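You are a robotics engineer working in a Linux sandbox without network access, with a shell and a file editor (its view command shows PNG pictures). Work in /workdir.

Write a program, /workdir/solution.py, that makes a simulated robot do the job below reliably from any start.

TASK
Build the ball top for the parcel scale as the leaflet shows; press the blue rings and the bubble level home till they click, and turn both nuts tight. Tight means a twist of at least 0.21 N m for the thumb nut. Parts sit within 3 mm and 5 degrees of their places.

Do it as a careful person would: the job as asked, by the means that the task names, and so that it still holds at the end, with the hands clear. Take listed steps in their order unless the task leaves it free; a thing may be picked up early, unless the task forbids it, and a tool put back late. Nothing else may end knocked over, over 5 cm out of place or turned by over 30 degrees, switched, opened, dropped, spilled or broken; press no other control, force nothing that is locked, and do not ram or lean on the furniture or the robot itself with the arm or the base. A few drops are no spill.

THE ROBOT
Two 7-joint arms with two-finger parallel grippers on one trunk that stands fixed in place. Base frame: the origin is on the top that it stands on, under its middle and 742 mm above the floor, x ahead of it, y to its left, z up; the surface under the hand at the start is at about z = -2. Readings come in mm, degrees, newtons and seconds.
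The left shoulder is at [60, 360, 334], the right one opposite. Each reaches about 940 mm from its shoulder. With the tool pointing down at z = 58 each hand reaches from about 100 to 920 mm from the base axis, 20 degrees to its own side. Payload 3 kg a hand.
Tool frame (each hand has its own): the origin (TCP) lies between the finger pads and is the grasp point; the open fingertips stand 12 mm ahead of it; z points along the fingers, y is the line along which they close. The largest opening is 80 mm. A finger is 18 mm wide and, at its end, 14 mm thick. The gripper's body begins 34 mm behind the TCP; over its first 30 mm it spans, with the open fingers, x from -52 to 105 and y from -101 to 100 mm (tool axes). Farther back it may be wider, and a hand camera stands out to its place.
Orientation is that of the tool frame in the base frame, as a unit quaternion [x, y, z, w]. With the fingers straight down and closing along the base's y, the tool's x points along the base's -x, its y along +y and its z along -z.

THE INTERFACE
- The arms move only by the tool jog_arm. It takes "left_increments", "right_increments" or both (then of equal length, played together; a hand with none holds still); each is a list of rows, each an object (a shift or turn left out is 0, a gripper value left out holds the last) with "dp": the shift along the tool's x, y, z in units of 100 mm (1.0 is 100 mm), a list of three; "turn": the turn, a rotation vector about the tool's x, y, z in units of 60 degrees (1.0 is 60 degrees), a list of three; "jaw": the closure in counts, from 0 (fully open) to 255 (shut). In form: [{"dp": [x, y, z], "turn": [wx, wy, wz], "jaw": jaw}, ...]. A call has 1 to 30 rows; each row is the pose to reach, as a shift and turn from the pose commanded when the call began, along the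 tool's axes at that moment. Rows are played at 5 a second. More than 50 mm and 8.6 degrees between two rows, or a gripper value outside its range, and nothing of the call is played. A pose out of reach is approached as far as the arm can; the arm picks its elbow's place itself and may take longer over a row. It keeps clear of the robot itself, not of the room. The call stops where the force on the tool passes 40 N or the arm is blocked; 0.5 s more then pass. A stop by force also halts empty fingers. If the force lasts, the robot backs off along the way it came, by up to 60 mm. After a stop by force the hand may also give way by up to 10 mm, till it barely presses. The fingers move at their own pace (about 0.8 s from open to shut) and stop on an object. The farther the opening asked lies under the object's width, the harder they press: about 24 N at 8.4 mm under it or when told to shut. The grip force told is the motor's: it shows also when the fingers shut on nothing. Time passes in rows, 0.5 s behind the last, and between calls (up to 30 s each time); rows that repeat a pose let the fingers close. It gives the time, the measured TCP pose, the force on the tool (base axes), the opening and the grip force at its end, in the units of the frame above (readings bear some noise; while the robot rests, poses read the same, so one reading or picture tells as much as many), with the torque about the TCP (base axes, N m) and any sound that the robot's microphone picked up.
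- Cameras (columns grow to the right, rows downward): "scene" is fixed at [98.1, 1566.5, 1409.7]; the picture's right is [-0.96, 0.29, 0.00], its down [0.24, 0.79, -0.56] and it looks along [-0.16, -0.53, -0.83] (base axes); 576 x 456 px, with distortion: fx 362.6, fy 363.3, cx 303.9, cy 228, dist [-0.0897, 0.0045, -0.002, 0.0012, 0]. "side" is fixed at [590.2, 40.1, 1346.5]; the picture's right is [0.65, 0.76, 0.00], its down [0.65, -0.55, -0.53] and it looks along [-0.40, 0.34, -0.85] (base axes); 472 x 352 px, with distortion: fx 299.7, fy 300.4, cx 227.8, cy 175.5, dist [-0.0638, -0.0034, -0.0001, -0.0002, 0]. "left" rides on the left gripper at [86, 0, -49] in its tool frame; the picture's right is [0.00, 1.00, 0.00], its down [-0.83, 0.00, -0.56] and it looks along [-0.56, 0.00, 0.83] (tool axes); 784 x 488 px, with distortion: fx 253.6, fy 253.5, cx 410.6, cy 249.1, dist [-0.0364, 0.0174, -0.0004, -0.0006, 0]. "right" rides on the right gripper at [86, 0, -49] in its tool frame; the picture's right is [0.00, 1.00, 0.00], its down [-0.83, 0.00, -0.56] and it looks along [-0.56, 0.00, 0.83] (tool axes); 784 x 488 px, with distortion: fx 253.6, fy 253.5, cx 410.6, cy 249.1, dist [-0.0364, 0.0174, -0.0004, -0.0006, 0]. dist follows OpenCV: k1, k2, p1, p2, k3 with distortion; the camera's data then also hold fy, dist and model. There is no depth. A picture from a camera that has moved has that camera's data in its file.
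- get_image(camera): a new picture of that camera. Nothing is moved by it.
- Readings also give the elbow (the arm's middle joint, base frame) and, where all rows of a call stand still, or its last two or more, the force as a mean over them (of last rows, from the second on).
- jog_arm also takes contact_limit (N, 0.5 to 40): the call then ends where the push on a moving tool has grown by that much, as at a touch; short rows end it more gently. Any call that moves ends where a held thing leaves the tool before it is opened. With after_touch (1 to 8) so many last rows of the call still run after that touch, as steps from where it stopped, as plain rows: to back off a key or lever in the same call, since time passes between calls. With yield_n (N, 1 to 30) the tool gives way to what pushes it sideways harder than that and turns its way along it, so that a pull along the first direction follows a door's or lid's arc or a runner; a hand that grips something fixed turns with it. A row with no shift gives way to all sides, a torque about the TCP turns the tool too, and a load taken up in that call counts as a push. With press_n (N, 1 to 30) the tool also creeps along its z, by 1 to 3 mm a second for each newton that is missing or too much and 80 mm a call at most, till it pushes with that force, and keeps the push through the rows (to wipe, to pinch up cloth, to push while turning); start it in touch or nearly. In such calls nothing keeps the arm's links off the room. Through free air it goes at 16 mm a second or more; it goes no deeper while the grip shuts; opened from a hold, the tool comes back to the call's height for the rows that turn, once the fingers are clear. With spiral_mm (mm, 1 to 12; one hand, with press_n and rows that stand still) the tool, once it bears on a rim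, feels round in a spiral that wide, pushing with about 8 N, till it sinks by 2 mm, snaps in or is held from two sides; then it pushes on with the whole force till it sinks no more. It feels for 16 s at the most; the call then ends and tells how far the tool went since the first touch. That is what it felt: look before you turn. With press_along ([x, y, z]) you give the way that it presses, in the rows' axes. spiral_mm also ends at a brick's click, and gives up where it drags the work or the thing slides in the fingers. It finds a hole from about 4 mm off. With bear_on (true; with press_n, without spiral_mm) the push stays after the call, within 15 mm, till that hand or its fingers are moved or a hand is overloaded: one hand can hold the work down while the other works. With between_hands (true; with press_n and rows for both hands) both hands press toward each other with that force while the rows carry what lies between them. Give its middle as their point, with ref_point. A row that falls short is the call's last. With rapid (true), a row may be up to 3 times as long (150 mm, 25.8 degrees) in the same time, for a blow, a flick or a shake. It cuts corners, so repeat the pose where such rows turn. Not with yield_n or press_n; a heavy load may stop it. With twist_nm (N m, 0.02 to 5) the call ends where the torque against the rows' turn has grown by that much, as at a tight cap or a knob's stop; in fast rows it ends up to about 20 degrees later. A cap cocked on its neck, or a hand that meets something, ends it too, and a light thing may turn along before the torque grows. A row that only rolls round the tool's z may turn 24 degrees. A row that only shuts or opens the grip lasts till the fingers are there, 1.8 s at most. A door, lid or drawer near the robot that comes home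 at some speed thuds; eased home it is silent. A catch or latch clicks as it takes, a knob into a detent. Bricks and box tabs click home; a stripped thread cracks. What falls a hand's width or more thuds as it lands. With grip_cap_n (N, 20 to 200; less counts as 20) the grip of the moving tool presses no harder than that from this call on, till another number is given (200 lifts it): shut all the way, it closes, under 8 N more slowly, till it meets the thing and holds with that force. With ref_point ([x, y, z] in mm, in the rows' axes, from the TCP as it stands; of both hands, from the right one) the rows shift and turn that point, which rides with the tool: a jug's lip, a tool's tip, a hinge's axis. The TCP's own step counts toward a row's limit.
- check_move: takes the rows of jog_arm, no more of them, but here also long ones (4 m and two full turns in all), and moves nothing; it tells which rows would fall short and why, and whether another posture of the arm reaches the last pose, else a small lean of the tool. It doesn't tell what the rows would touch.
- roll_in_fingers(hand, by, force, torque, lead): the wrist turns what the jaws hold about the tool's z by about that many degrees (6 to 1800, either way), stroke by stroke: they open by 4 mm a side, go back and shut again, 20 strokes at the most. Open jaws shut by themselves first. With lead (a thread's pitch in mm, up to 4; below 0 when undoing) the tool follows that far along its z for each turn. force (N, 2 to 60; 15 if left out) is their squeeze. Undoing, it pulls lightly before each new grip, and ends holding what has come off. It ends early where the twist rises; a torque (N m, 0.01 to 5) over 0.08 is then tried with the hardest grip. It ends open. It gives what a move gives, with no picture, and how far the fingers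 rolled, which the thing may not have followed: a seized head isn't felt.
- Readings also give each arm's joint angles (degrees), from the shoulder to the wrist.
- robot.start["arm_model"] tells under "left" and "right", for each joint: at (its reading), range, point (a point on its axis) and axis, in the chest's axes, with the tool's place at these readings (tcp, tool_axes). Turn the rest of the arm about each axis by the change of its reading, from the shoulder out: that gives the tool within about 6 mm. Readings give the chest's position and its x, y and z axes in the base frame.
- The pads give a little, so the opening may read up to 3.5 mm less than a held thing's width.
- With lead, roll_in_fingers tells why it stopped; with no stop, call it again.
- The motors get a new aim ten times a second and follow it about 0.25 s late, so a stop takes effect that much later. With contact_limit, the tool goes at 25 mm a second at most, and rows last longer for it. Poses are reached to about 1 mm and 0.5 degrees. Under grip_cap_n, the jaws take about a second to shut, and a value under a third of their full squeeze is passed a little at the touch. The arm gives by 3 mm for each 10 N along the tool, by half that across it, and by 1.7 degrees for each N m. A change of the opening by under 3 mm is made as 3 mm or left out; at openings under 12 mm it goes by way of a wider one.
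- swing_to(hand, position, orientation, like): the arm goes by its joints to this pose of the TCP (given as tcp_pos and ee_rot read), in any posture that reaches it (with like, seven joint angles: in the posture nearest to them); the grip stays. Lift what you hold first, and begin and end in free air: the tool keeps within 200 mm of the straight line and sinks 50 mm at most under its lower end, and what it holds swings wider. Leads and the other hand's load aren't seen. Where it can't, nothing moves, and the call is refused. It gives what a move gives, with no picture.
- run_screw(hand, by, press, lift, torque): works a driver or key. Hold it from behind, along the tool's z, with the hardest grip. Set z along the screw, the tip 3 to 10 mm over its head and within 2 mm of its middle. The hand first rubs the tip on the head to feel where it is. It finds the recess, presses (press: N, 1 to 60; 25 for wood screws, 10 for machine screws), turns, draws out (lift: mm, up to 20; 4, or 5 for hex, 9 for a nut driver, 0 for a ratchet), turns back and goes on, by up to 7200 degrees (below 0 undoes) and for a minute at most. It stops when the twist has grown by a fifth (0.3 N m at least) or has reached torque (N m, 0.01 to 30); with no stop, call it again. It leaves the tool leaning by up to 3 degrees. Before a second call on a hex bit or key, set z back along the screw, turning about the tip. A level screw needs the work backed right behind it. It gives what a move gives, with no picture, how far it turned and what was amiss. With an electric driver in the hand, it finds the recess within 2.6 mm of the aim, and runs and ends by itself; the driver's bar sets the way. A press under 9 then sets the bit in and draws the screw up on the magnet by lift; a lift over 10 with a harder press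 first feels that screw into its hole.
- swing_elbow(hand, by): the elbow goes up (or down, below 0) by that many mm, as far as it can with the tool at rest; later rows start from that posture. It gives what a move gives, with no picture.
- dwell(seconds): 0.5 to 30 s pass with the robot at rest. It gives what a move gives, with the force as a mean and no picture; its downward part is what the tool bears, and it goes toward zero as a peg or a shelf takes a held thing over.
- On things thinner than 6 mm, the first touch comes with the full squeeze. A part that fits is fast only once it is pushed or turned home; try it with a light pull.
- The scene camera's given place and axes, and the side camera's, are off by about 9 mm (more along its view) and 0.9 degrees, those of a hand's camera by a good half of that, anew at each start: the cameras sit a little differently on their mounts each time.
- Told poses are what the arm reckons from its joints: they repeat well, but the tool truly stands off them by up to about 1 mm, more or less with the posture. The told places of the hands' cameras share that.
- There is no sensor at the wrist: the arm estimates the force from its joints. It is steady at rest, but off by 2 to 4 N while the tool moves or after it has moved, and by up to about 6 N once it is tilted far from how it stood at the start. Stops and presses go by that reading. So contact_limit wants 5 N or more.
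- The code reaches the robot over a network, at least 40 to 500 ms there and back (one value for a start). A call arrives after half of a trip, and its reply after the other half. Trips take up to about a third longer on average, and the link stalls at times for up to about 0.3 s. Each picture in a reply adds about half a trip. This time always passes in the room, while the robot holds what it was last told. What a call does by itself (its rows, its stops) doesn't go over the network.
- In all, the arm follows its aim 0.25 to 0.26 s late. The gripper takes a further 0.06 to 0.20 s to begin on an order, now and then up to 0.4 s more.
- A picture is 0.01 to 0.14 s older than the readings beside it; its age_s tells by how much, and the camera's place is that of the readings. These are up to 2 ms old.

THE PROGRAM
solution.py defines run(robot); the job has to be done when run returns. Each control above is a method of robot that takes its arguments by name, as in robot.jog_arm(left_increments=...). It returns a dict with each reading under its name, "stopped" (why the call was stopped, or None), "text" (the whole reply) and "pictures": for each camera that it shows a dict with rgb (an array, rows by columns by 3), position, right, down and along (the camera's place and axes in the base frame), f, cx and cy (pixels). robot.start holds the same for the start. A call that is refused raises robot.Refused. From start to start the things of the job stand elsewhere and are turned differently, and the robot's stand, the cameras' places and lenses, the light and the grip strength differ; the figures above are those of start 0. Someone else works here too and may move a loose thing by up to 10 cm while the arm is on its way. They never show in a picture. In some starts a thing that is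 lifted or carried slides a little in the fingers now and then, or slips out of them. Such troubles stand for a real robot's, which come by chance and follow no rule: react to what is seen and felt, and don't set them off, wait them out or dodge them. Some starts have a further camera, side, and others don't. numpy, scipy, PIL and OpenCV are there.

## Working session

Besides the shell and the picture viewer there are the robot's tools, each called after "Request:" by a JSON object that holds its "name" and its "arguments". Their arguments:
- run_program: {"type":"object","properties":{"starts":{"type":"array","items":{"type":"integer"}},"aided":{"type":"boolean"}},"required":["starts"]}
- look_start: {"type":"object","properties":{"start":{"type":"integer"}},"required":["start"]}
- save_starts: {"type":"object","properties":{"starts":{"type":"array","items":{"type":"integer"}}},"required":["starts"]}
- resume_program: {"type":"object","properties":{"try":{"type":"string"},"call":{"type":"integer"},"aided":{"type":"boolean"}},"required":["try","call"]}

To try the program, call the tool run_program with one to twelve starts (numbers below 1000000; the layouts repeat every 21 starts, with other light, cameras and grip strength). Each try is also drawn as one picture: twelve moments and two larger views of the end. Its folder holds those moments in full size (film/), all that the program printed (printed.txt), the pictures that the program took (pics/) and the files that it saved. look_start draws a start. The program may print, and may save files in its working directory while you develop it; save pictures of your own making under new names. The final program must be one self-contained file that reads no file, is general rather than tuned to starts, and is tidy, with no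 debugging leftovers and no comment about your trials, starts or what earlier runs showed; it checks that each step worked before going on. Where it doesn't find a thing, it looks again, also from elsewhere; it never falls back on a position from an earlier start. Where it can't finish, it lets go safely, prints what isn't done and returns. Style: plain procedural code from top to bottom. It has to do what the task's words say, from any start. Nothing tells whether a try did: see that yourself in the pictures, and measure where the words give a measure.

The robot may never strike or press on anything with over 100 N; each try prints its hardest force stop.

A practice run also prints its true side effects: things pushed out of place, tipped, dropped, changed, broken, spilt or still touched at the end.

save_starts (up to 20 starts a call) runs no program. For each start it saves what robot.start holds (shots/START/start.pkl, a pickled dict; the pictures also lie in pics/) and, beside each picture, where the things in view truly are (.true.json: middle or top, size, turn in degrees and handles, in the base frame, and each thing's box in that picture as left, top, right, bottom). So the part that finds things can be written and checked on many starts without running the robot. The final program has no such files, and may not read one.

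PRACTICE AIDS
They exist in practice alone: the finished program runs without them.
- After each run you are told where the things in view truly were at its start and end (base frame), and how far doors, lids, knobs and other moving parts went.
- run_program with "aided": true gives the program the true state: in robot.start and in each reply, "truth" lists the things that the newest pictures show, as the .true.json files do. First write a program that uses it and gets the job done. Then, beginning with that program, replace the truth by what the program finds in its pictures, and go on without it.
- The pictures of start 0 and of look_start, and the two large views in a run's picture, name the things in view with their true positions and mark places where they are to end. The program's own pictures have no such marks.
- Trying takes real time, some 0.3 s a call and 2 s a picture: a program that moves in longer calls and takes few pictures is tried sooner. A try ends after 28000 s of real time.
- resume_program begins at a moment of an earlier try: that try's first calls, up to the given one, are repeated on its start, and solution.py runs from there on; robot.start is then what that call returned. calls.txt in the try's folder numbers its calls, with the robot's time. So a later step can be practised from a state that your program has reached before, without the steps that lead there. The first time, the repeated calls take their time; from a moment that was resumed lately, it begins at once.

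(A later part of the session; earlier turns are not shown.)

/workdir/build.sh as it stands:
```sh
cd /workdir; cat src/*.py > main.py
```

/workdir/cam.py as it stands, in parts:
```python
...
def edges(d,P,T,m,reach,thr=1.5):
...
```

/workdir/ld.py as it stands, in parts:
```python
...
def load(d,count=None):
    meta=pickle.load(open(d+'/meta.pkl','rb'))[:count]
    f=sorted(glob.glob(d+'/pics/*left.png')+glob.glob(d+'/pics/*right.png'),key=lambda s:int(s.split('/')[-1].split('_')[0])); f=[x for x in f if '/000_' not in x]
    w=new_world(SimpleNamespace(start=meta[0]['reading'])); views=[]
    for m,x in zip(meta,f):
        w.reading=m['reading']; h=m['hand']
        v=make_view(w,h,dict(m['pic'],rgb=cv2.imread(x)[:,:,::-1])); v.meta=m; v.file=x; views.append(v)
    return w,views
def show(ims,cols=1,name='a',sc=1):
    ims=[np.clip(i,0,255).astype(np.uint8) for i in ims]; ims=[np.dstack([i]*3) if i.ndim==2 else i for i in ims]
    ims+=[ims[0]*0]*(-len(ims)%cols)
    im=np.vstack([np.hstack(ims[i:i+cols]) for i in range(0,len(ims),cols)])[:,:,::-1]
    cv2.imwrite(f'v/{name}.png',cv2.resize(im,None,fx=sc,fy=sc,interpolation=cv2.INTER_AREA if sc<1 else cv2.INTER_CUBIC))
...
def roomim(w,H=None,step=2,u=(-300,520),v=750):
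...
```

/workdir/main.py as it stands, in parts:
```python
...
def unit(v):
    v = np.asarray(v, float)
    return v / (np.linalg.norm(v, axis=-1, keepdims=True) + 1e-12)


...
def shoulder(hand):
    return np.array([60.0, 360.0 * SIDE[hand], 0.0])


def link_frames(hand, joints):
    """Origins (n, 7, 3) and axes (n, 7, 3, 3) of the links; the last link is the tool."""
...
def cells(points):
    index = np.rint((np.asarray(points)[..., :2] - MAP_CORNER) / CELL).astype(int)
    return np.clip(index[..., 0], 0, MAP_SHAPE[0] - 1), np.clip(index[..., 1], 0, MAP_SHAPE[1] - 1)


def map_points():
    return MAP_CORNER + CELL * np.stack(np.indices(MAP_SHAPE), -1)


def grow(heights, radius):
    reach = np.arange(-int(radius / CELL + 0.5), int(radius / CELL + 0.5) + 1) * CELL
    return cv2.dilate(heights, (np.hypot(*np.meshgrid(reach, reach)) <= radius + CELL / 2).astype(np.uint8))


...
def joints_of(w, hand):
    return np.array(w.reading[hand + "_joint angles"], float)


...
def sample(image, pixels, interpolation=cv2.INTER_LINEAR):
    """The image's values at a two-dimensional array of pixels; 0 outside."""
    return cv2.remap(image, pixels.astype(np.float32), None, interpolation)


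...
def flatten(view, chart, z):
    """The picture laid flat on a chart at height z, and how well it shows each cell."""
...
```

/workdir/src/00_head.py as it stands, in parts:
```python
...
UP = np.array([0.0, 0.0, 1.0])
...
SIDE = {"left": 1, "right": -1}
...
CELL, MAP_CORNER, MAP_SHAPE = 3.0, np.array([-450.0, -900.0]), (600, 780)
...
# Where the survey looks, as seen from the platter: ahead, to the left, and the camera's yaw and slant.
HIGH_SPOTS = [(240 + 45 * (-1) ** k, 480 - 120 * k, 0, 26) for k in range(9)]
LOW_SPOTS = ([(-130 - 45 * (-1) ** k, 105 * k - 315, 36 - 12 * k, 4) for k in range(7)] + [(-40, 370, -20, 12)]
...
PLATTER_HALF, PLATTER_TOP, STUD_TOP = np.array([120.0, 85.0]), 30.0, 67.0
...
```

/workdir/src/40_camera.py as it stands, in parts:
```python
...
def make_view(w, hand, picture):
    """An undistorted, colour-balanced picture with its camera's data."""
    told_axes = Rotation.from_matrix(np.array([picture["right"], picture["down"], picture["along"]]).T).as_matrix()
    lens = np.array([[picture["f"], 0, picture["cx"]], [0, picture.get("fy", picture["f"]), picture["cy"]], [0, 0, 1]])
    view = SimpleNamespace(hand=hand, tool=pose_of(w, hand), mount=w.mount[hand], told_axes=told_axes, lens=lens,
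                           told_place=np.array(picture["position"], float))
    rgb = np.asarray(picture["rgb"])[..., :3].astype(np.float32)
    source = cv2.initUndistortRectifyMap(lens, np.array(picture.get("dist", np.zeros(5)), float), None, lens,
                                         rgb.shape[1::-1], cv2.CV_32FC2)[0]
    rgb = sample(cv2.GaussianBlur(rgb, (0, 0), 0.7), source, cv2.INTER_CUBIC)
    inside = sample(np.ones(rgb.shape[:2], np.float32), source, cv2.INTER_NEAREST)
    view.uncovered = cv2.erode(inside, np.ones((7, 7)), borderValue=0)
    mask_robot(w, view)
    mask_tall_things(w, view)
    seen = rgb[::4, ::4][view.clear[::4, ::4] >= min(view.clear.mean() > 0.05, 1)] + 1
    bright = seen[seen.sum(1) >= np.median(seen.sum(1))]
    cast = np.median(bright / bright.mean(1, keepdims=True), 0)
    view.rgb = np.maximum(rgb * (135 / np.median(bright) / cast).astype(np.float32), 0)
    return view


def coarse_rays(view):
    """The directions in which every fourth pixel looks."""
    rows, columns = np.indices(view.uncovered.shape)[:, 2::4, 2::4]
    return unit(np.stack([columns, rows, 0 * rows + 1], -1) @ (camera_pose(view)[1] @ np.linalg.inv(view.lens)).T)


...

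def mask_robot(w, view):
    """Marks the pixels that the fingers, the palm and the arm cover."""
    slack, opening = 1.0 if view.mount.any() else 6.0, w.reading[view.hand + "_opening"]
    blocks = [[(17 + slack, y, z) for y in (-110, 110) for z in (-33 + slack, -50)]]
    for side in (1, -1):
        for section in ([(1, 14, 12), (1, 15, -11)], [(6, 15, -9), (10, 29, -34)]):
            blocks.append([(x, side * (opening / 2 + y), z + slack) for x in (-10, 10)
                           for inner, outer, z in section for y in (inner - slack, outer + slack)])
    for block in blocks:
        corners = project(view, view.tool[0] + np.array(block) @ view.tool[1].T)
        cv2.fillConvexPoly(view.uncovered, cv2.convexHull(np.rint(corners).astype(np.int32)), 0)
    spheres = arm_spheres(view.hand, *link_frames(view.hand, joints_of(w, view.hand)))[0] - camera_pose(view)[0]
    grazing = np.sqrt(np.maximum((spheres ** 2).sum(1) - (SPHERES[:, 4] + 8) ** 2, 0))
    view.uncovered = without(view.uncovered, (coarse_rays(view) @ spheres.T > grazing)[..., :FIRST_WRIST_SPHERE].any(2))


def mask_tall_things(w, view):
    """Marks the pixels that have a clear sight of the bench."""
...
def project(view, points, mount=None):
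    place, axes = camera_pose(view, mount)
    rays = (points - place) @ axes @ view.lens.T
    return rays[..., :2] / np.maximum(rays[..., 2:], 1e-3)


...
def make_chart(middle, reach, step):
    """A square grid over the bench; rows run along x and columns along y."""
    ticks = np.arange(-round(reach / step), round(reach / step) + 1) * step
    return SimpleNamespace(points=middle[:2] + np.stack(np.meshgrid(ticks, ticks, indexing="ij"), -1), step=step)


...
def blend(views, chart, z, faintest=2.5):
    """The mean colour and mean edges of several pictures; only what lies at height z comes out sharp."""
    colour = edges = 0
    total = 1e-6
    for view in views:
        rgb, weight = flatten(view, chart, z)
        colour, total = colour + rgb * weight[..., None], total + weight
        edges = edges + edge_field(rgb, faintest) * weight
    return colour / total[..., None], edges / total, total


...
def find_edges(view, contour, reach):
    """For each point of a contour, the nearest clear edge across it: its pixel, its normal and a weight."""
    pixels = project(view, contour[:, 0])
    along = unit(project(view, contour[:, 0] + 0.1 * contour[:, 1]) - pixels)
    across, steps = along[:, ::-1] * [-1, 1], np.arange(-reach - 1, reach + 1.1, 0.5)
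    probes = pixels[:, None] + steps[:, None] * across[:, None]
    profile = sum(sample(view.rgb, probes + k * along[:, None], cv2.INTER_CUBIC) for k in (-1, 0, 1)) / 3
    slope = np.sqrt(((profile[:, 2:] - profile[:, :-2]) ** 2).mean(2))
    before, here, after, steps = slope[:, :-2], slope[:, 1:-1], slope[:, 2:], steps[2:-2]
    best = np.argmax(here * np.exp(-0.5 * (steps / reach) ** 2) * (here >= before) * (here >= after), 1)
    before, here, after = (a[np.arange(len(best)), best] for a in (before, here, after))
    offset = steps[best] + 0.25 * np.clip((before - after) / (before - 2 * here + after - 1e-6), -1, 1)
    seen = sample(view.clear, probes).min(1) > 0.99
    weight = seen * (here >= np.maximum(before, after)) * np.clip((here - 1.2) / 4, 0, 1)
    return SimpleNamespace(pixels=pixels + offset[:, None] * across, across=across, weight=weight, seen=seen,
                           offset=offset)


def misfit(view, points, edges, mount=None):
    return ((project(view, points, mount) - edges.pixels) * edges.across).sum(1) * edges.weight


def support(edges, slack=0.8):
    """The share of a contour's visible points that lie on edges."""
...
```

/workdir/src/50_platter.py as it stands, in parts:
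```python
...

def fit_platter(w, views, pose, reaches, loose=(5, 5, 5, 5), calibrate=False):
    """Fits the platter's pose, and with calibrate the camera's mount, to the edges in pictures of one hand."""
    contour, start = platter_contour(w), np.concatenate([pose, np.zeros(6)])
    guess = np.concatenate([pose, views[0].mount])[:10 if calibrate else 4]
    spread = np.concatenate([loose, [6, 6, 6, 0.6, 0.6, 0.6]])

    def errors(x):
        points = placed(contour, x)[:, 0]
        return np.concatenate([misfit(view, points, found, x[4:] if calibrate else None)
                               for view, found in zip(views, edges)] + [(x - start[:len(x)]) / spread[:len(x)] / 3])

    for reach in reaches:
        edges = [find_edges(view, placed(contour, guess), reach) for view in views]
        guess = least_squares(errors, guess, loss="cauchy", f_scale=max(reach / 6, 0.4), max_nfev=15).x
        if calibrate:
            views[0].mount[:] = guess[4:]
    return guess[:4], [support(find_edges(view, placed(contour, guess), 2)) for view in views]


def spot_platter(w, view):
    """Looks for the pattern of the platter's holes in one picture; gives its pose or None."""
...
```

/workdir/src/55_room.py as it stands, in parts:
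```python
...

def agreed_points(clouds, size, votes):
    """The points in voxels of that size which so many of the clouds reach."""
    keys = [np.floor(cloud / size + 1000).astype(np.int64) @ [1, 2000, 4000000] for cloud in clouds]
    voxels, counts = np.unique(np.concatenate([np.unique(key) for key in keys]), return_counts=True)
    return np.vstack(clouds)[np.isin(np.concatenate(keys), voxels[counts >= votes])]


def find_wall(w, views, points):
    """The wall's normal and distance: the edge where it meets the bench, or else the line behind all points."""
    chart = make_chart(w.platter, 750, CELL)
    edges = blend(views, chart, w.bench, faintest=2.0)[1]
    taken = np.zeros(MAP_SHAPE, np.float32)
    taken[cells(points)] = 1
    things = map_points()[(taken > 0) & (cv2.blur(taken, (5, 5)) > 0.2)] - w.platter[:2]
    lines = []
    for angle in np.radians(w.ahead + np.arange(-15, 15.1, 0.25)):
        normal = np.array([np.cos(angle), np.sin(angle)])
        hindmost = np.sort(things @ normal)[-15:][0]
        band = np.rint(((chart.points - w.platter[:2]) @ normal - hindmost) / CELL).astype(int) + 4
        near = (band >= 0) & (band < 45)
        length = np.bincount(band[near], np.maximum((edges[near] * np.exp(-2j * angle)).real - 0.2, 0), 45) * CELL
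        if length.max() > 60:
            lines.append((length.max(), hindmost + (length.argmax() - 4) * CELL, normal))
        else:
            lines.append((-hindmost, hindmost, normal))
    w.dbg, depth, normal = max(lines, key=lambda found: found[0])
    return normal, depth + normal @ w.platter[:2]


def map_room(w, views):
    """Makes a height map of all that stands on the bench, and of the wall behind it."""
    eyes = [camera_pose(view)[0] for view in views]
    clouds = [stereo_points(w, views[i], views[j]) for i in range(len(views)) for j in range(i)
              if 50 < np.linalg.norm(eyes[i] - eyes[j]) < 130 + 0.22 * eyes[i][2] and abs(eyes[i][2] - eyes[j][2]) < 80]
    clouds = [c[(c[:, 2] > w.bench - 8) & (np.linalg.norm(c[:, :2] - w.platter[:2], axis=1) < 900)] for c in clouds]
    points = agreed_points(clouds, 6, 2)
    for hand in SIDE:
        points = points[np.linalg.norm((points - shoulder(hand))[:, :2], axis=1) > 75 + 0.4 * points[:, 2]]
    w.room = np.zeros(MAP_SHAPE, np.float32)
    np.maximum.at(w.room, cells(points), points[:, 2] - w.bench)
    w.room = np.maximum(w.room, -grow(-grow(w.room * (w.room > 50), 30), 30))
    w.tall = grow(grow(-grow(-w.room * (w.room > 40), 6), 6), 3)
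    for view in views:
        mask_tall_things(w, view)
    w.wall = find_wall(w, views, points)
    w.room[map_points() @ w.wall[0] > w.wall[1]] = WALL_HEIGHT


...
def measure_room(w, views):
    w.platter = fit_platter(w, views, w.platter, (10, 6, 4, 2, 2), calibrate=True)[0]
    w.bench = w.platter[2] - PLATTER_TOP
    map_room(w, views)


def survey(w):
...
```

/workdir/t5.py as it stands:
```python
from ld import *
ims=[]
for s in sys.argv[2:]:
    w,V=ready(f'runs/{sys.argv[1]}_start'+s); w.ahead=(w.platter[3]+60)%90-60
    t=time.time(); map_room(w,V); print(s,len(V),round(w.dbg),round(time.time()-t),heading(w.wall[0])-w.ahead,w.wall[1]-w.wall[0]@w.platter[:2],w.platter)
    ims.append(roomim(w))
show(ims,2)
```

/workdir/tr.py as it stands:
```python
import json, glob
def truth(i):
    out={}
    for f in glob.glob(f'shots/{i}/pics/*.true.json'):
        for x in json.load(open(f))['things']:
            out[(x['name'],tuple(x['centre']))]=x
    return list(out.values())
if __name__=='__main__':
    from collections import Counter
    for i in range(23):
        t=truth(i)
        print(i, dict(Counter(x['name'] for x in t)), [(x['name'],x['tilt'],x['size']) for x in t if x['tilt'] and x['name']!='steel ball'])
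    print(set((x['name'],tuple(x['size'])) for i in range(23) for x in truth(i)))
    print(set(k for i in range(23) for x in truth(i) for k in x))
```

Request:
{"name": "run_program", "arguments": {"starts": [9,48,5,8], "aided": true}}

```text
start 9: the program ran to its end; ended at 86 s after 61 calls; force stops 0; side effects: none; picture: runs/014_start9/film.png
truly, at the start (base frame, mm): ball top platter middle [512.0, 485.0, 28.0], turned -129.0 degrees; ball cup middle [694.0, 668.0, 10.0], turned 164.0 degrees; steel ball middle [636.0, 483.0, 7.0], turned 161.0 degrees; ball cup middle [627.0, 706.0, 10.0], turned -37.0 degrees; steel ball middle [351.0, 510.0, 7.0], turned 22.0 degrees; ball cup middle [877.0, 579.0, 10.0], turned -99.0 degrees; steel ball middle [335.0, 402.0, 7.0], turned 84.0 degrees; ball cup middle [621.0, 618.0, 10.0], turned 126.0 degrees; steel ball middle [576.0, 310.0, 13.0], turned 58.0 degrees; ball cup middle [393.0, 666.0, 10.0], turned -130.0 degrees; steel ball middle [451.0, 321.0, 7.0], turned -48.0 degrees; stop bar middle [748.0, 581.0, 7.0], turned -122.0 degrees; retaining ring middle [388.0, 567.0, 0.0], turned 102.0 degrees; retaining ring middle [203.0, 480.0, 0.0], turned 104.0 degrees; retaining ring middle [476.0, 157.0, 0.0], turned -74.0 degrees; retaining ring middle [370.0, 356.0, 0.0], turned 62.0 degrees
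truly, at the end (base frame, mm): ball top platter middle [512.0, 485.0, 28.0], turned -129.0 degrees; ball cup middle [694.0, 668.0, 10.0], turned 164.0 degrees; steel ball middle [636.0, 483.0, 7.0], turned 161.0 degrees; ball cup middle [627.0, 706.0, 10.0], turned -37.0 degrees; steel ball middle [351.0, 510.0, 7.0], turned 22.0 degrees; ball cup middle [877.0, 579.0, 10.0], turned -99.0 degrees; steel ball middle [335.0, 402.0, 7.0], turned 84.0 degrees; ball cup middle [621.0, 618.0, 10.0], turned 126.0 degrees; steel ball middle [576.0, 310.0, 13.0], turned 58.0 degrees; ball cup middle [393.0, 666.0, 10.0], turned -130.0 degrees; steel ball middle [451.0, 321.0, 7.0], turned -48.0 degrees; stop bar middle [748.0, 581.0, 7.0], turned -122.0 degrees; retaining ring middle [388.0, 567.0, 0.0], turned 102.0 degrees; retaining ring middle [203.0, 480.0, 0.0], turned 104.0 degrees; retaining ring middle [476.0, 157.0, 0.0], turned -74.0 degrees; retaining ring middle [370.0, 356.0, 0.0], turned 62.0 degrees

start 48: the program ran to its end; ended at 75 s after 62 calls; force stops 0; side effects: none; picture: runs/014_start48/film.png
truly, at the start (base frame, mm): ball top platter middle [462.0, 489.0, 25.0], turned 53.0 degrees; ball cup middle [572.0, 659.0, 7.0], turned 4.0 degrees; steel ball middle [586.0, 374.0, 9.0], turned 59.0 degrees; ball cup middle [592.0, 806.0, 7.0], turned 20.0 degrees; steel ball middle [558.0, 138.0, 4.0], turned -138.0 degrees; ball cup middle [439.0, 794.0, 7.0], turned 84.0 degrees; steel ball middle [399.0, 666.0, 4.0], turned 168.0 degrees; ball cup middle [506.0, 743.0, 7.0], turned 80.0 degrees; steel ball middle [507.0, 671.0, 4.0], turned -7.0 degrees; ball cup middle [704.0, 577.0, 7.0], turned 111.0 degrees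; steel ball middle [511.0, 209.0, 4.0], turned -46.0 degrees; stop bar middle [813.0, 616.0, 4.0], turned -47.0 degrees; retaining ring middle [333.0, 567.0, -3.0], turned 66.0 degrees; retaining ring middle [361.0, 325.0, -3.0], turned -83.0 degrees; retaining ring middle [647.0, 523.0, -3.0], turned -162.0 degrees; retaining ring middle [425.0, 291.0, -3.0], turned 133.0 degrees
truly, at the end (base frame, mm): ball top platter middle [462.0, 489.0, 25.0], turned 53.0 degrees; ball cup middle [572.0, 659.0, 7.0], turned 4.0 degrees; steel ball middle [586.0, 374.0, 9.0], turned 59.0 degrees; ball cup middle [592.0, 806.0, 7.0], turned 20.0 degrees; steel ball middle [558.0, 138.0, 4.0], turned -138.0 degrees; ball cup middle [439.0, 794.0, 7.0], turned 84.0 degrees; steel ball middle [399.0, 666.0, 4.0], turned 168.0 degrees; ball cup middle [506.0, 743.0, 7.0], turned 80.0 degrees; steel ball middle [507.0, 671.0, 4.0], turned -7.0 degrees; ball cup middle [704.0, 577.0, 7.0], turned 111.0 degrees; steel ball middle [511.0, 209.0, 4.0], turned -46.0 degrees; stop bar middle [813.0, 616.0, 4.0], turned -47.0 degrees; retaining ring middle [333.0, 567.0, -3.0], turned 66.0 degrees; retaining ring middle [361.0, 325.0, -3.0], turned -83.0 degrees; retaining ring middle [647.0, 523.0, -3.0], turned -162.0 degrees; retaining ring middle [425.0, 291.0, -3.0], turned 133.0 degrees

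start 5: the program ran to its end; ended at 74 s after 62 calls; force stops 0; side effects: none; picture: runs/014_start5/film.png
truly, at the start (base frame, mm): ball top platter middle [271.0, 380.0, 31.0], turned 91.0 degrees; ball cup middle [212.0, 581.0, 13.0], turned -165.0 degrees; steel ball middle [470.0, 367.0, 15.0], turned 142.0 degrees; ball cup middle [415.0, 548.0, 13.0], turned -174.0 degrees; steel ball middle [266.0, 60.0, 10.0], turned -27.0 degrees; ball cup middle [140.0, 522.0, 13.0], turned 124.0 degrees; steel ball middle [553.0, 61.0, 10.0], turned -39.0 degrees; ball cup middle [308.0, 555.0, 13.0], turned 55.0 degrees; steel ball middle [360.0, 34.0, 10.0], turned -173.0 degrees; ball cup middle [571.0, 609.0, 13.0], turned -126.0 degrees; steel ball middle [440.0, -25.0, 10.0], turned 149.0 degrees; stop bar middle [473.0, 534.0, 10.0], turned -93.0 degrees; retaining ring middle [102.0, 65.0, 3.0], turned 65.0 degrees; retaining ring middle [46.0, 194.0, 3.0], turned -95.0 degrees; retaining ring middle [171.0, 139.0, 3.0], turned -19.0 degrees; retaining ring middle [642.0, 44.0, 3.0], turned 35.0 degrees
truly, at the end (base frame, mm): ball top platter middle [271.0, 380.0, 31.0], turned 91.0 degrees; ball cup middle [212.0, 581.0, 13.0], turned -165.0 degrees; steel ball middle [470.0, 367.0, 15.0], turned 142.0 degrees; ball cup middle [415.0, 548.0, 13.0], turned -174.0 degrees; steel ball middle [266.0, 60.0, 10.0], turned -27.0 degrees; ball cup middle [140.0, 522.0, 13.0], turned 124.0 degrees; steel ball middle [553.0, 61.0, 10.0], turned -39.0 degrees; ball cup middle [308.0, 555.0, 13.0], turned 55.0 degrees; steel ball middle [360.0, 34.0, 10.0], turned -173.0 degrees; ball cup middle [571.0, 609.0, 13.0], turned -126.0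 degrees; steel ball middle [440.0, -25.0, 10.0], turned 149.0 degrees; stop bar middle [473.0, 534.0, 10.0], turned -93.0 degrees; retaining ring middle [102.0, 65.0, 3.0], turned 65.0 degrees; retaining ring middle [46.0, 194.0, 3.0], turned -95.0 degrees; retaining ring middle [171.0, 139.0, 3.0], turned -19.0 degrees; retaining ring middle [642.0, 44.0, 3.0], turned 35.0 degrees

start 8: the program ran to its end; ended at 73 s after 61 calls; force stops 0; side effects: none; picture: runs/014_start8/film.png
truly, at the start (base frame, mm): ball top platter middle [229.0, 52.0, 25.0], turned 168.0 degrees; ball cup middle [229.0, 397.0, 7.0], turned -3.0 degrees; steel ball middle [475.0, -133.0, 4.0], turned -101.0 degrees; ball cup middle [174.0, 249.0, 7.0], turned -24.0 degrees; steel ball middle [393.0, 205.0, 4.0], turned 44.0 degrees; ball cup middle [277.0, 235.0, 7.0], turned -102.0 degrees; steel ball middle [422.0, -17.0, 10.0], turned 86.0 degrees; ball cup middle [186.0, 326.0, 7.0], turned -130.0 degrees; steel ball middle [582.0, -197.0, 4.0], turned -168.0 degrees; ball cup middle [314.0, 341.0, 7.0], turned -18.0 degrees; steel ball middle [232.0, -128.0, 4.0], turned -126.0 degrees; stop bar middle [471.0, 246.0, 4.0], turned -103.0 degrees; retaining ring middle [343.0, -230.0, -3.0], turned -180.0 degrees; retaining ring middle [178.0, -216.0, -3.0], turned -121.0 degrees; retaining ring middle [13.0, -164.0, -3.0], turned 28.0 degrees; retaining ring middle [108.0, -88.0, -3.0], turned 173.0 degrees
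truly, at the end (base frame, mm): ball top platter middle [229.0, 52.0, 25.0], turned 168.0 degrees; ball cup middle [229.0, 397.0, 7.0], turned -3.0 degrees; steel ball middle [475.0, -133.0, 4.0], turned -101.0 degrees; ball cup middle [174.0, 249.0, 7.0], turned -24.0 degrees; steel ball middle [393.0, 205.0, 4.0], turned 44.0 degrees; ball cup middle [277.0, 235.0, 7.0], turned -102.0 degrees; steel ball middle [422.0, -17.0, 10.0], turned 86.0 degrees; ball cup middle [186.0, 326.0, 7.0], turned -130.0 degrees; steel ball middle [582.0, -197.0, 4.0], turned -168.0 degrees; ball cup middle [314.0, 341.0, 7.0], turned -18.0 degrees; steel ball middle [232.0, -128.0, 4.0], turned -126.0 degrees; stop bar middle [471.0, 246.0, 4.0], turned -103.0 degrees; retaining ring middle [343.0, -230.0, -3.0], turned -180.0 degrees; retaining ring middle [178.0, -216.0, -3.0], turned -121.0 degrees; retaining ring middle [13.0, -164.0, -3.0], turned 28.0 degrees; retaining ring middle [108.0, -88.0, -3.0], turned 173.0 degrees
```

```bash
cd /workdir
tail -qn2 runs/014_start*/log.txt | cut -c1-160; python3 t5.py 014 9 48 5 8
```

```text
62 pic 28 left
RESULT 19 [461.4 489.3  20.7  53.2] [  0.5  -8.5 -13.4  -0.2  -0.4   0.6] (array([ 0.9, -0.5]), np.float64(585.524121348365))
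62 pic 27 left
RESULT 19 [271.3 433.6  26.6  91. ] [55.6  0.8 -6.9 -0.1 -0.1  0. ] (array([1., 0.]), np.float64(798.8082113768278))
61 pic 27 left
RESULT 19 [229.6  51.8  21.1 167.7] [ 5.6  2.7 -3.7 -0.2  0.2 -0.3] (array([ 1. , -0.1]), np.float64(702.9708361634446))
61 pic 28 left
RESULT 19 [511.4 485.1  23.8 231.1] [ 5.9  0.9 -4.8  0.1  0.2  0.2] (array([ 0.8, -0.5]), np.float64(602.8842564122951))
9 29 358 17 6.25 433.508822745684 [511.41 485.04  23.81 231.08]
48 29 367 17 5.4999999999999964 417.92910599869333 [461.43 489.3   20.81  53.25]
5 28 358 16 -1.5 472.754563282178 [272.04 380.25  26.83  91.02]
8 28 418 19 6.0 479.7016818697749 [229.55  51.85  21.15 167.73]
```

View /workdir/v/a.png

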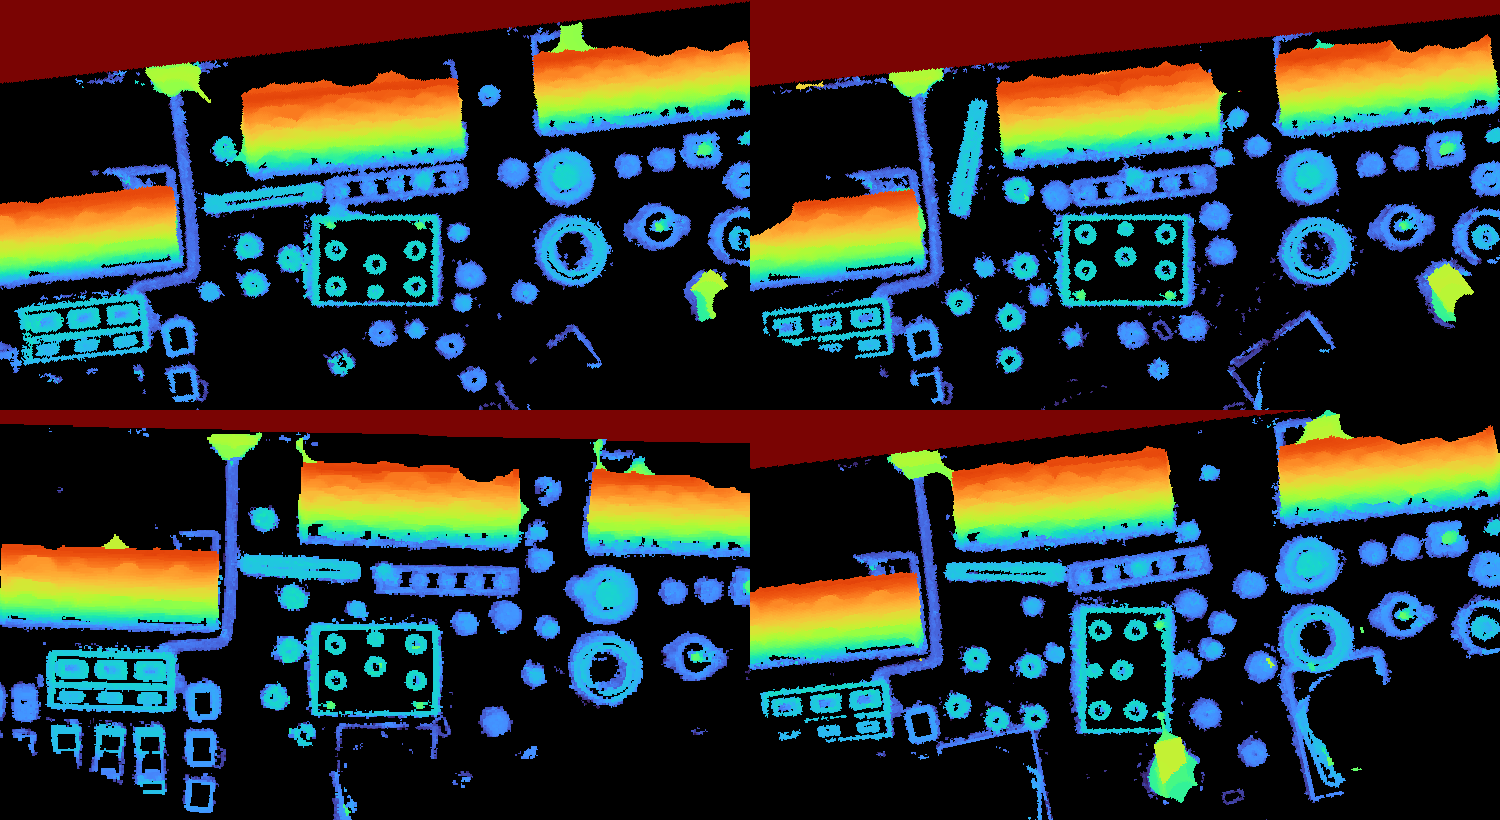

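```bash
cd /workdir && python3 - <<'EOF'
s=open('src/40_camera.py').read()
s=s.replace("""                           told_place=np.array(picture["position"], float))
""","""                           told_place=np.array(picture["position"], float), joints=joints_of(w, hand),
                           opening=w.reading[hand + "_opening"])
""")
s=s.replace("""    view.uncovered = cv2.erode(inside, np.ones((7, 7)), borderValue=0)
    mask_robot(w, view)
""","""    view.inside = cv2.erode(inside, np.ones((7, 7)), borderValue=0)
    mask_robot(view)
""").replace("np.indices(view.uncovered.shape)","np.indices(view.inside.shape)").replace("def mask_robot(w, view):","def mask_robot(view):")
s=s.replace("""    slack, opening = 1.0 if view.mount.any() else 6.0, w.reading[view.hand + "_opening"]
""","""    slack, view.uncovered = 1.5 if view.mount.any() else 7.0, view.inside.copy()
""").replace("side * (opening / 2 + y)","side * (view.opening / 2 + y)").replace("link_frames(view.hand, joints_of(w, view.hand))","link_frames(view.hand, view.joints)")
s=s.replace('''def misfit(view, points, edges, mount=None):
    return ((project(view, points, mount) - edges.pixels) * edges.across).sum(1) * edges.weight
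''','''def misfit(view, points, edges, mount=None):
    """How far the points lie off their edges, in pixels, with the far ones played down."""
    off, scale = ((project(view, points, mount) - edges.pixels) * edges.across).sum(1), max(edges.reach / 6, 0.4)
    return edges.weight * scale * np.sign(off) * np.sqrt(np.log1p((off / scale) ** 2))
''').replace("offset=offset)","offset=offset, reach=reach)")
open('src/40_camera.py','w').write(s)
s=open('src/50_platter.py').read()
s=s.replace("[6, 6, 6, 0.6, 0.6, 0.6]","[4, 4, 7, 0.5, 0.5, 0.5]").replace("/ spread[:len(x)] / 3])","/ spread[:len(x)] * 2])").replace('least_squares(errors, guess, loss="cauchy", f_scale=max(reach / 6, 0.4), max_nfev=15).x','least_squares(errors, guess, max_nfev=20).x').replace("loose=(5, 5, 5, 5)","loose=(20, 20, 20, 20)")
open('src/50_platter.py','w').write(s)
s=open('src/55_room.py').read()
a=s.index("def agreed_points"); b=s.index("def find_wall")
s=s[:a]+'''def count_votes(clouds):
    """For each point of the clouds, how many of them have a point in the same small cube."""
    keys = [np.floor(cloud / 6 + 1000).astype(np.int64) @ [1, 2000, 4000000] for cloud in clouds]
    cubes, counts = np.unique(np.concatenate([np.unique(key) for key in keys]), return_counts=True)
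    return counts[np.searchsorted(cubes, np.concatenate(keys))]


def find_boards(w, points):
    """A height map of the large leaning boards among the points, each as a clean plane."""
    boards, spots, points = np.zeros(MAP_SHAPE, np.float32), map_points(), points - w.bench * UP
    points = points[points[:, 2] > 60]
    taken = np.zeros(MAP_SHAPE, np.uint8)
    taken[cells(points)] = 1
    count, labels, stats, _ = cv2.connectedComponentsWithStats(grow(1 - grow(1 - grow(taken, 15), 30), 24))
    for label in 1 + np.flatnonzero(stats[1:, cv2.CC_STAT_AREA] * CELL ** 2 > 10000):
        own = points[labels[cells(points)] == label]
        flat, weight = np.c_[own[:, :2], np.ones(len(own))], np.ones(len(own))
        for scale in (30, 15, 8, 5, 5):
            plane = np.linalg.lstsq(flat * weight[:, None], own[:, 2] * weight, rcond=None)[0]
            weight = 1 / (1 + ((flat @ plane - own[:, 2]) / scale) ** 2)
        if np.mean(weight > 0.3) > 0.6:
            own, foot, height = own[weight > 0.3], unit([-plane[1], plane[0]]), spots @ plane[:2] + plane[2]
            ends, top = np.percentile(own[:, :2] @ foot, [0.3, 99.7]), np.percentile(own[:, 2], 99.95) + 5
            within = (spots @ foot > ends[0]) & (spots @ foot < ends[1]) & (height > -4) & (height < top + 60)
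            boards[within] = np.maximum(boards, np.clip(height, 4, top))[within]
    return boards


'''+s[b:]
a=s.index("    points = agreed_points"); b=s.index("    for view in views:\n        mask_tall")
s=s[:a]+'''    points, votes = np.vstack(clouds), count_votes(clouds)
    w.tall = find_boards(w, points[votes >= 2])
    points = points[votes >= np.where(points[:, 2] > w.bench + 40, 4, 3)]
    for hand in SIDE:
        points = points[np.linalg.norm((points - shoulder(hand))[:, :2], axis=1) > 75 + 0.4 * points[:, 2]]
    w.room = np.zeros(MAP_SHAPE, np.float32)
    np.maximum.at(w.room, cells(points), points[:, 2] - w.bench)
    w.room = np.where(grow(w.tall, 9) > 0, w.tall, w.room)
'''+s[b:]
s=s.replace("""    w.bench = w.platter[2] - PLATTER_TOP
    map_room""","""    w.bench = w.platter[2] - PLATTER_TOP
    for view in views:
        mask_robot(view)
    map_room""").replace("count, labels, stats, _ = cv2.connectedComponentsWithStats(grow(1 - grow(1 - grow(taken, 15), 30), 24))","labels, stats = cv2.connectedComponentsWithStats(grow(1 - grow(1 - grow(taken, 15), 30), 24))[1:3]")
open('src/55_room.py','w').write(s)
s=open('src/00_head.py').read()
s=s.replace("480 - 120 * k, 0, 26)","480 - 120 * k, 8 * k - 32, 26)")
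open('src/00_head.py','w').write(s)
EOF
cat >> ld.py <<'EOF'
def world(d,fresh=False):
    "the state after the survey, cached"
    import os
    w,V=load(d); n=[i for i,v in enumerate(V) if v.told_place[2]<300]; V=V[:n[0]] if n else V
    hi=[v for v in V if v.told_place[2]>450]; low=[v for v in V if v.told_place[2]<=450]; f=d+'/world.pkl'
    if os.path.exists(f) and not fresh:
        s=pickle.load(open(f,'rb')); w.mount['left'][:]=s.pop('m'); w.__dict__.update(s)
        for v in V: mask_robot(v); mask_tall_things(w,v)
    else:
        for v in V:
            w.platter=spot_platter(w,v)
            if w.platter is not None: break
        w.ahead=(w.platter[3]+60)%90-60; w.main='left'
        w.platter=fit_platter(w,hi,w.platter,(10,6,4,2,2),calibrate=True)[0]; print(d,'high',w.platter,w.mount['left'])
        measure_room(w,V); print('    all',w.platter,w.mount['left'],'tall',w.tall.max())
        pickle.dump(dict(m=w.mount['left'],**{k:getattr(w,k) for k in 'platter ahead main bench room tall wall'.split()}),open(f,'wb'))
    return w,low,hi
EOF
cat > t5.py <<'EOF'
from ld import *
show([roomim(world(f'runs/{sys.argv[1]}_start'+s,True)[0]) for s in sys.argv[2:]],2,sc=.8)
EOF
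cat > t6.py <<'EOF'
from ld import *
ims=[]
for s in (9,48,5,8):
    w,V,_=world(f'runs/014_start{s}'); T={(t['name'],tuple(t['centre'][:2])) for v in V for t in v.meta['truth']}; row=[]
    for name,z,n in (('ball cup',32,5),('steel ball',12.5,5),('retaining ring',11,3),('thumb nut',16,2),('bubble level',20,1)):
        L=[c for k,c in sorted(T) if k==name][:n]
        for c in L:
            col,e,t=blend(V,make_chart(np.array(c),32,.7),w.bench+z); row.append(np.vstack([col*1.2,np.dstack([abs(e)*255]*3)]))
        row+=[row[0]*0]*(n-len(L))
    ims+=row
show(ims,16,'b')
EOF
sh build.sh; python3 t5.py 014 9 48 5 8; python3 t6.py
```

```text
runs/014_start9 high [511.47 485.09  23.84 231.05] [ 6.82  0.05 -5.6  -0.04  0.15  0.15]
    all [511.41 485.05  23.79 231.08] [ 5.89  0.93 -4.84  0.09  0.23  0.15] tall 274.1732
runs/014_start48 high [461.25 489.    20.44  53.24] [  1.3   -7.26 -12.92  -0.04  -0.49   0.59]
    all [461.46 489.26  20.82  53.25] [  0.47  -8.39 -13.39  -0.17  -0.42   0.63] tall 273.2435
runs/014_start5 high [275.81 378.23  27.36  90.97] [ 0.41  3.65 -6.33 -0.21 -0.17  0.04]
    all [272.07 380.19  26.77  91.02] [ 2.18  0.7  -6.95 -0.12 -0.14  0.01] tall 274.67465
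runs/014_start8 high [228.92  51.08  20.27 167.73] [ 5.26  3.31 -2.85 -0.09  0.14 -0.33]
    all [229.52  51.84  21.14 167.73] [ 5.61  2.62 -3.77 -0.24  0.16 -0.35] tall 275.12924
```

View /workdir/v/a.png

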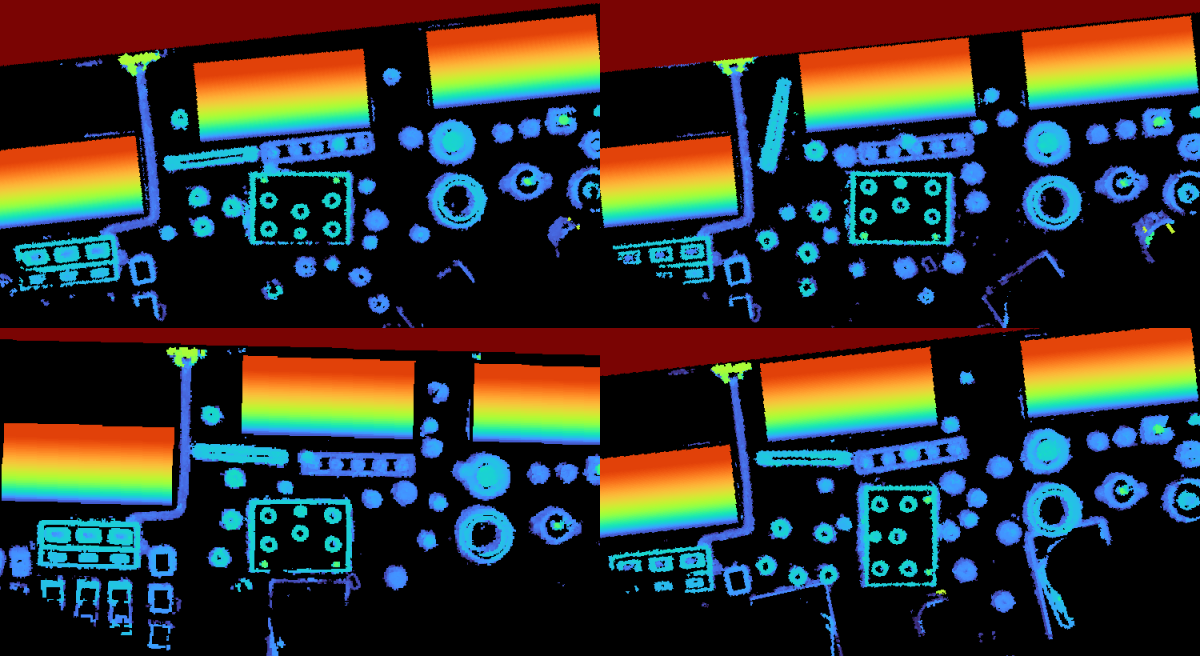

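View /workdir/v/b.png

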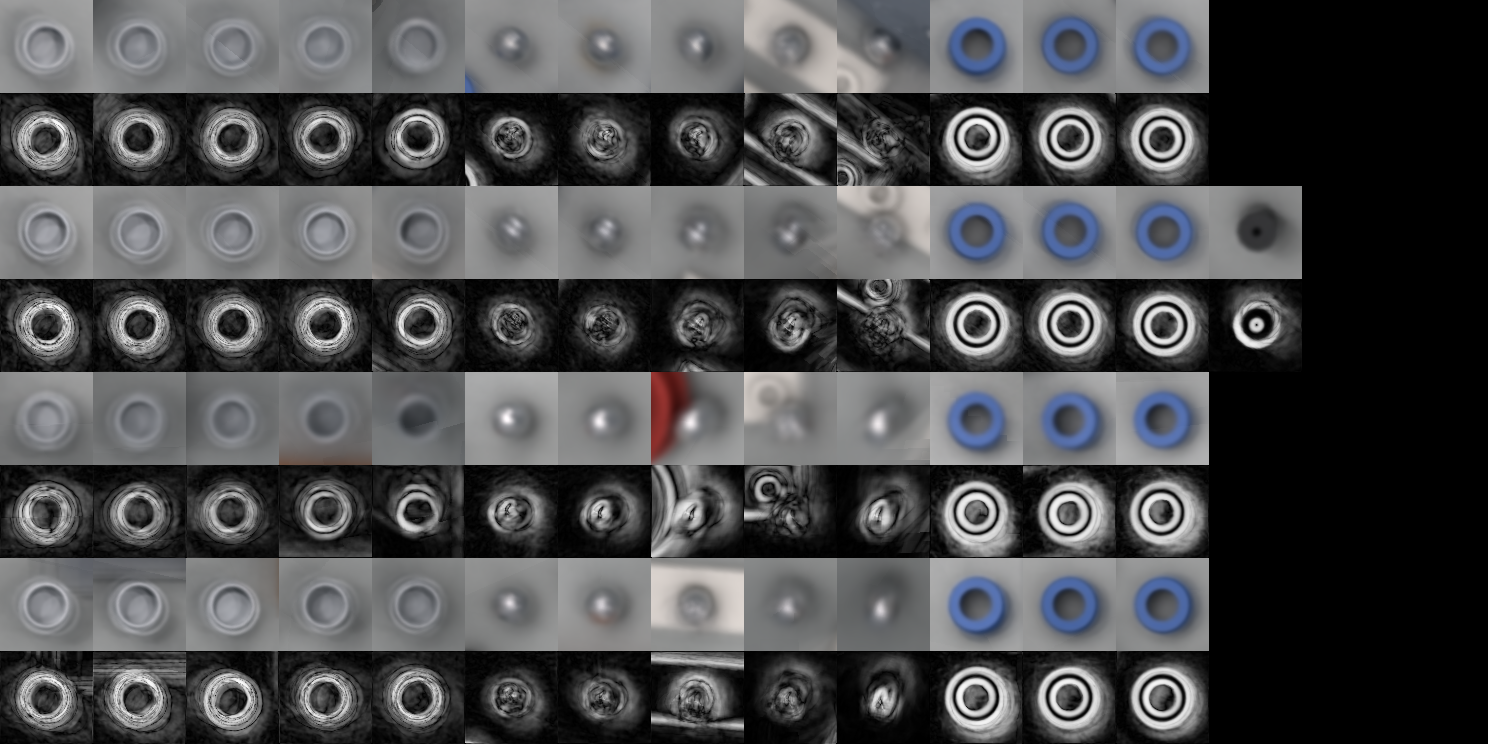

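```bash
cd /workdir && cat > t6.py <<'EOF'
from ld import *
ims=[]
for s in (9,48,5,8):
    w,V,_=world(f'runs/014_start{s}'); T={(t['name'],tuple(t['centre'])) for v in V for t in v.meta['truth']}
    for c in [c for k,c in sorted(T) if k=='steel ball']:
        c=np.array(c); wt=[flatten(v,make_chart(c,15,5),c[2])[1].min() for v in V]
        for k in np.argsort(wt)[::-1][[0,1,3]]:
            p=project(V[k],c); ims.append(sample(V[k].rgb,p+np.stack(np.meshgrid(*[np.arange(-17,17,.33)]*2),-1),cv2.INTER_CUBIC)*1.2*(wt[k]>0))
show(ims,15,'b')
EOF
python3 t6.py
```

```text
(no output)
```

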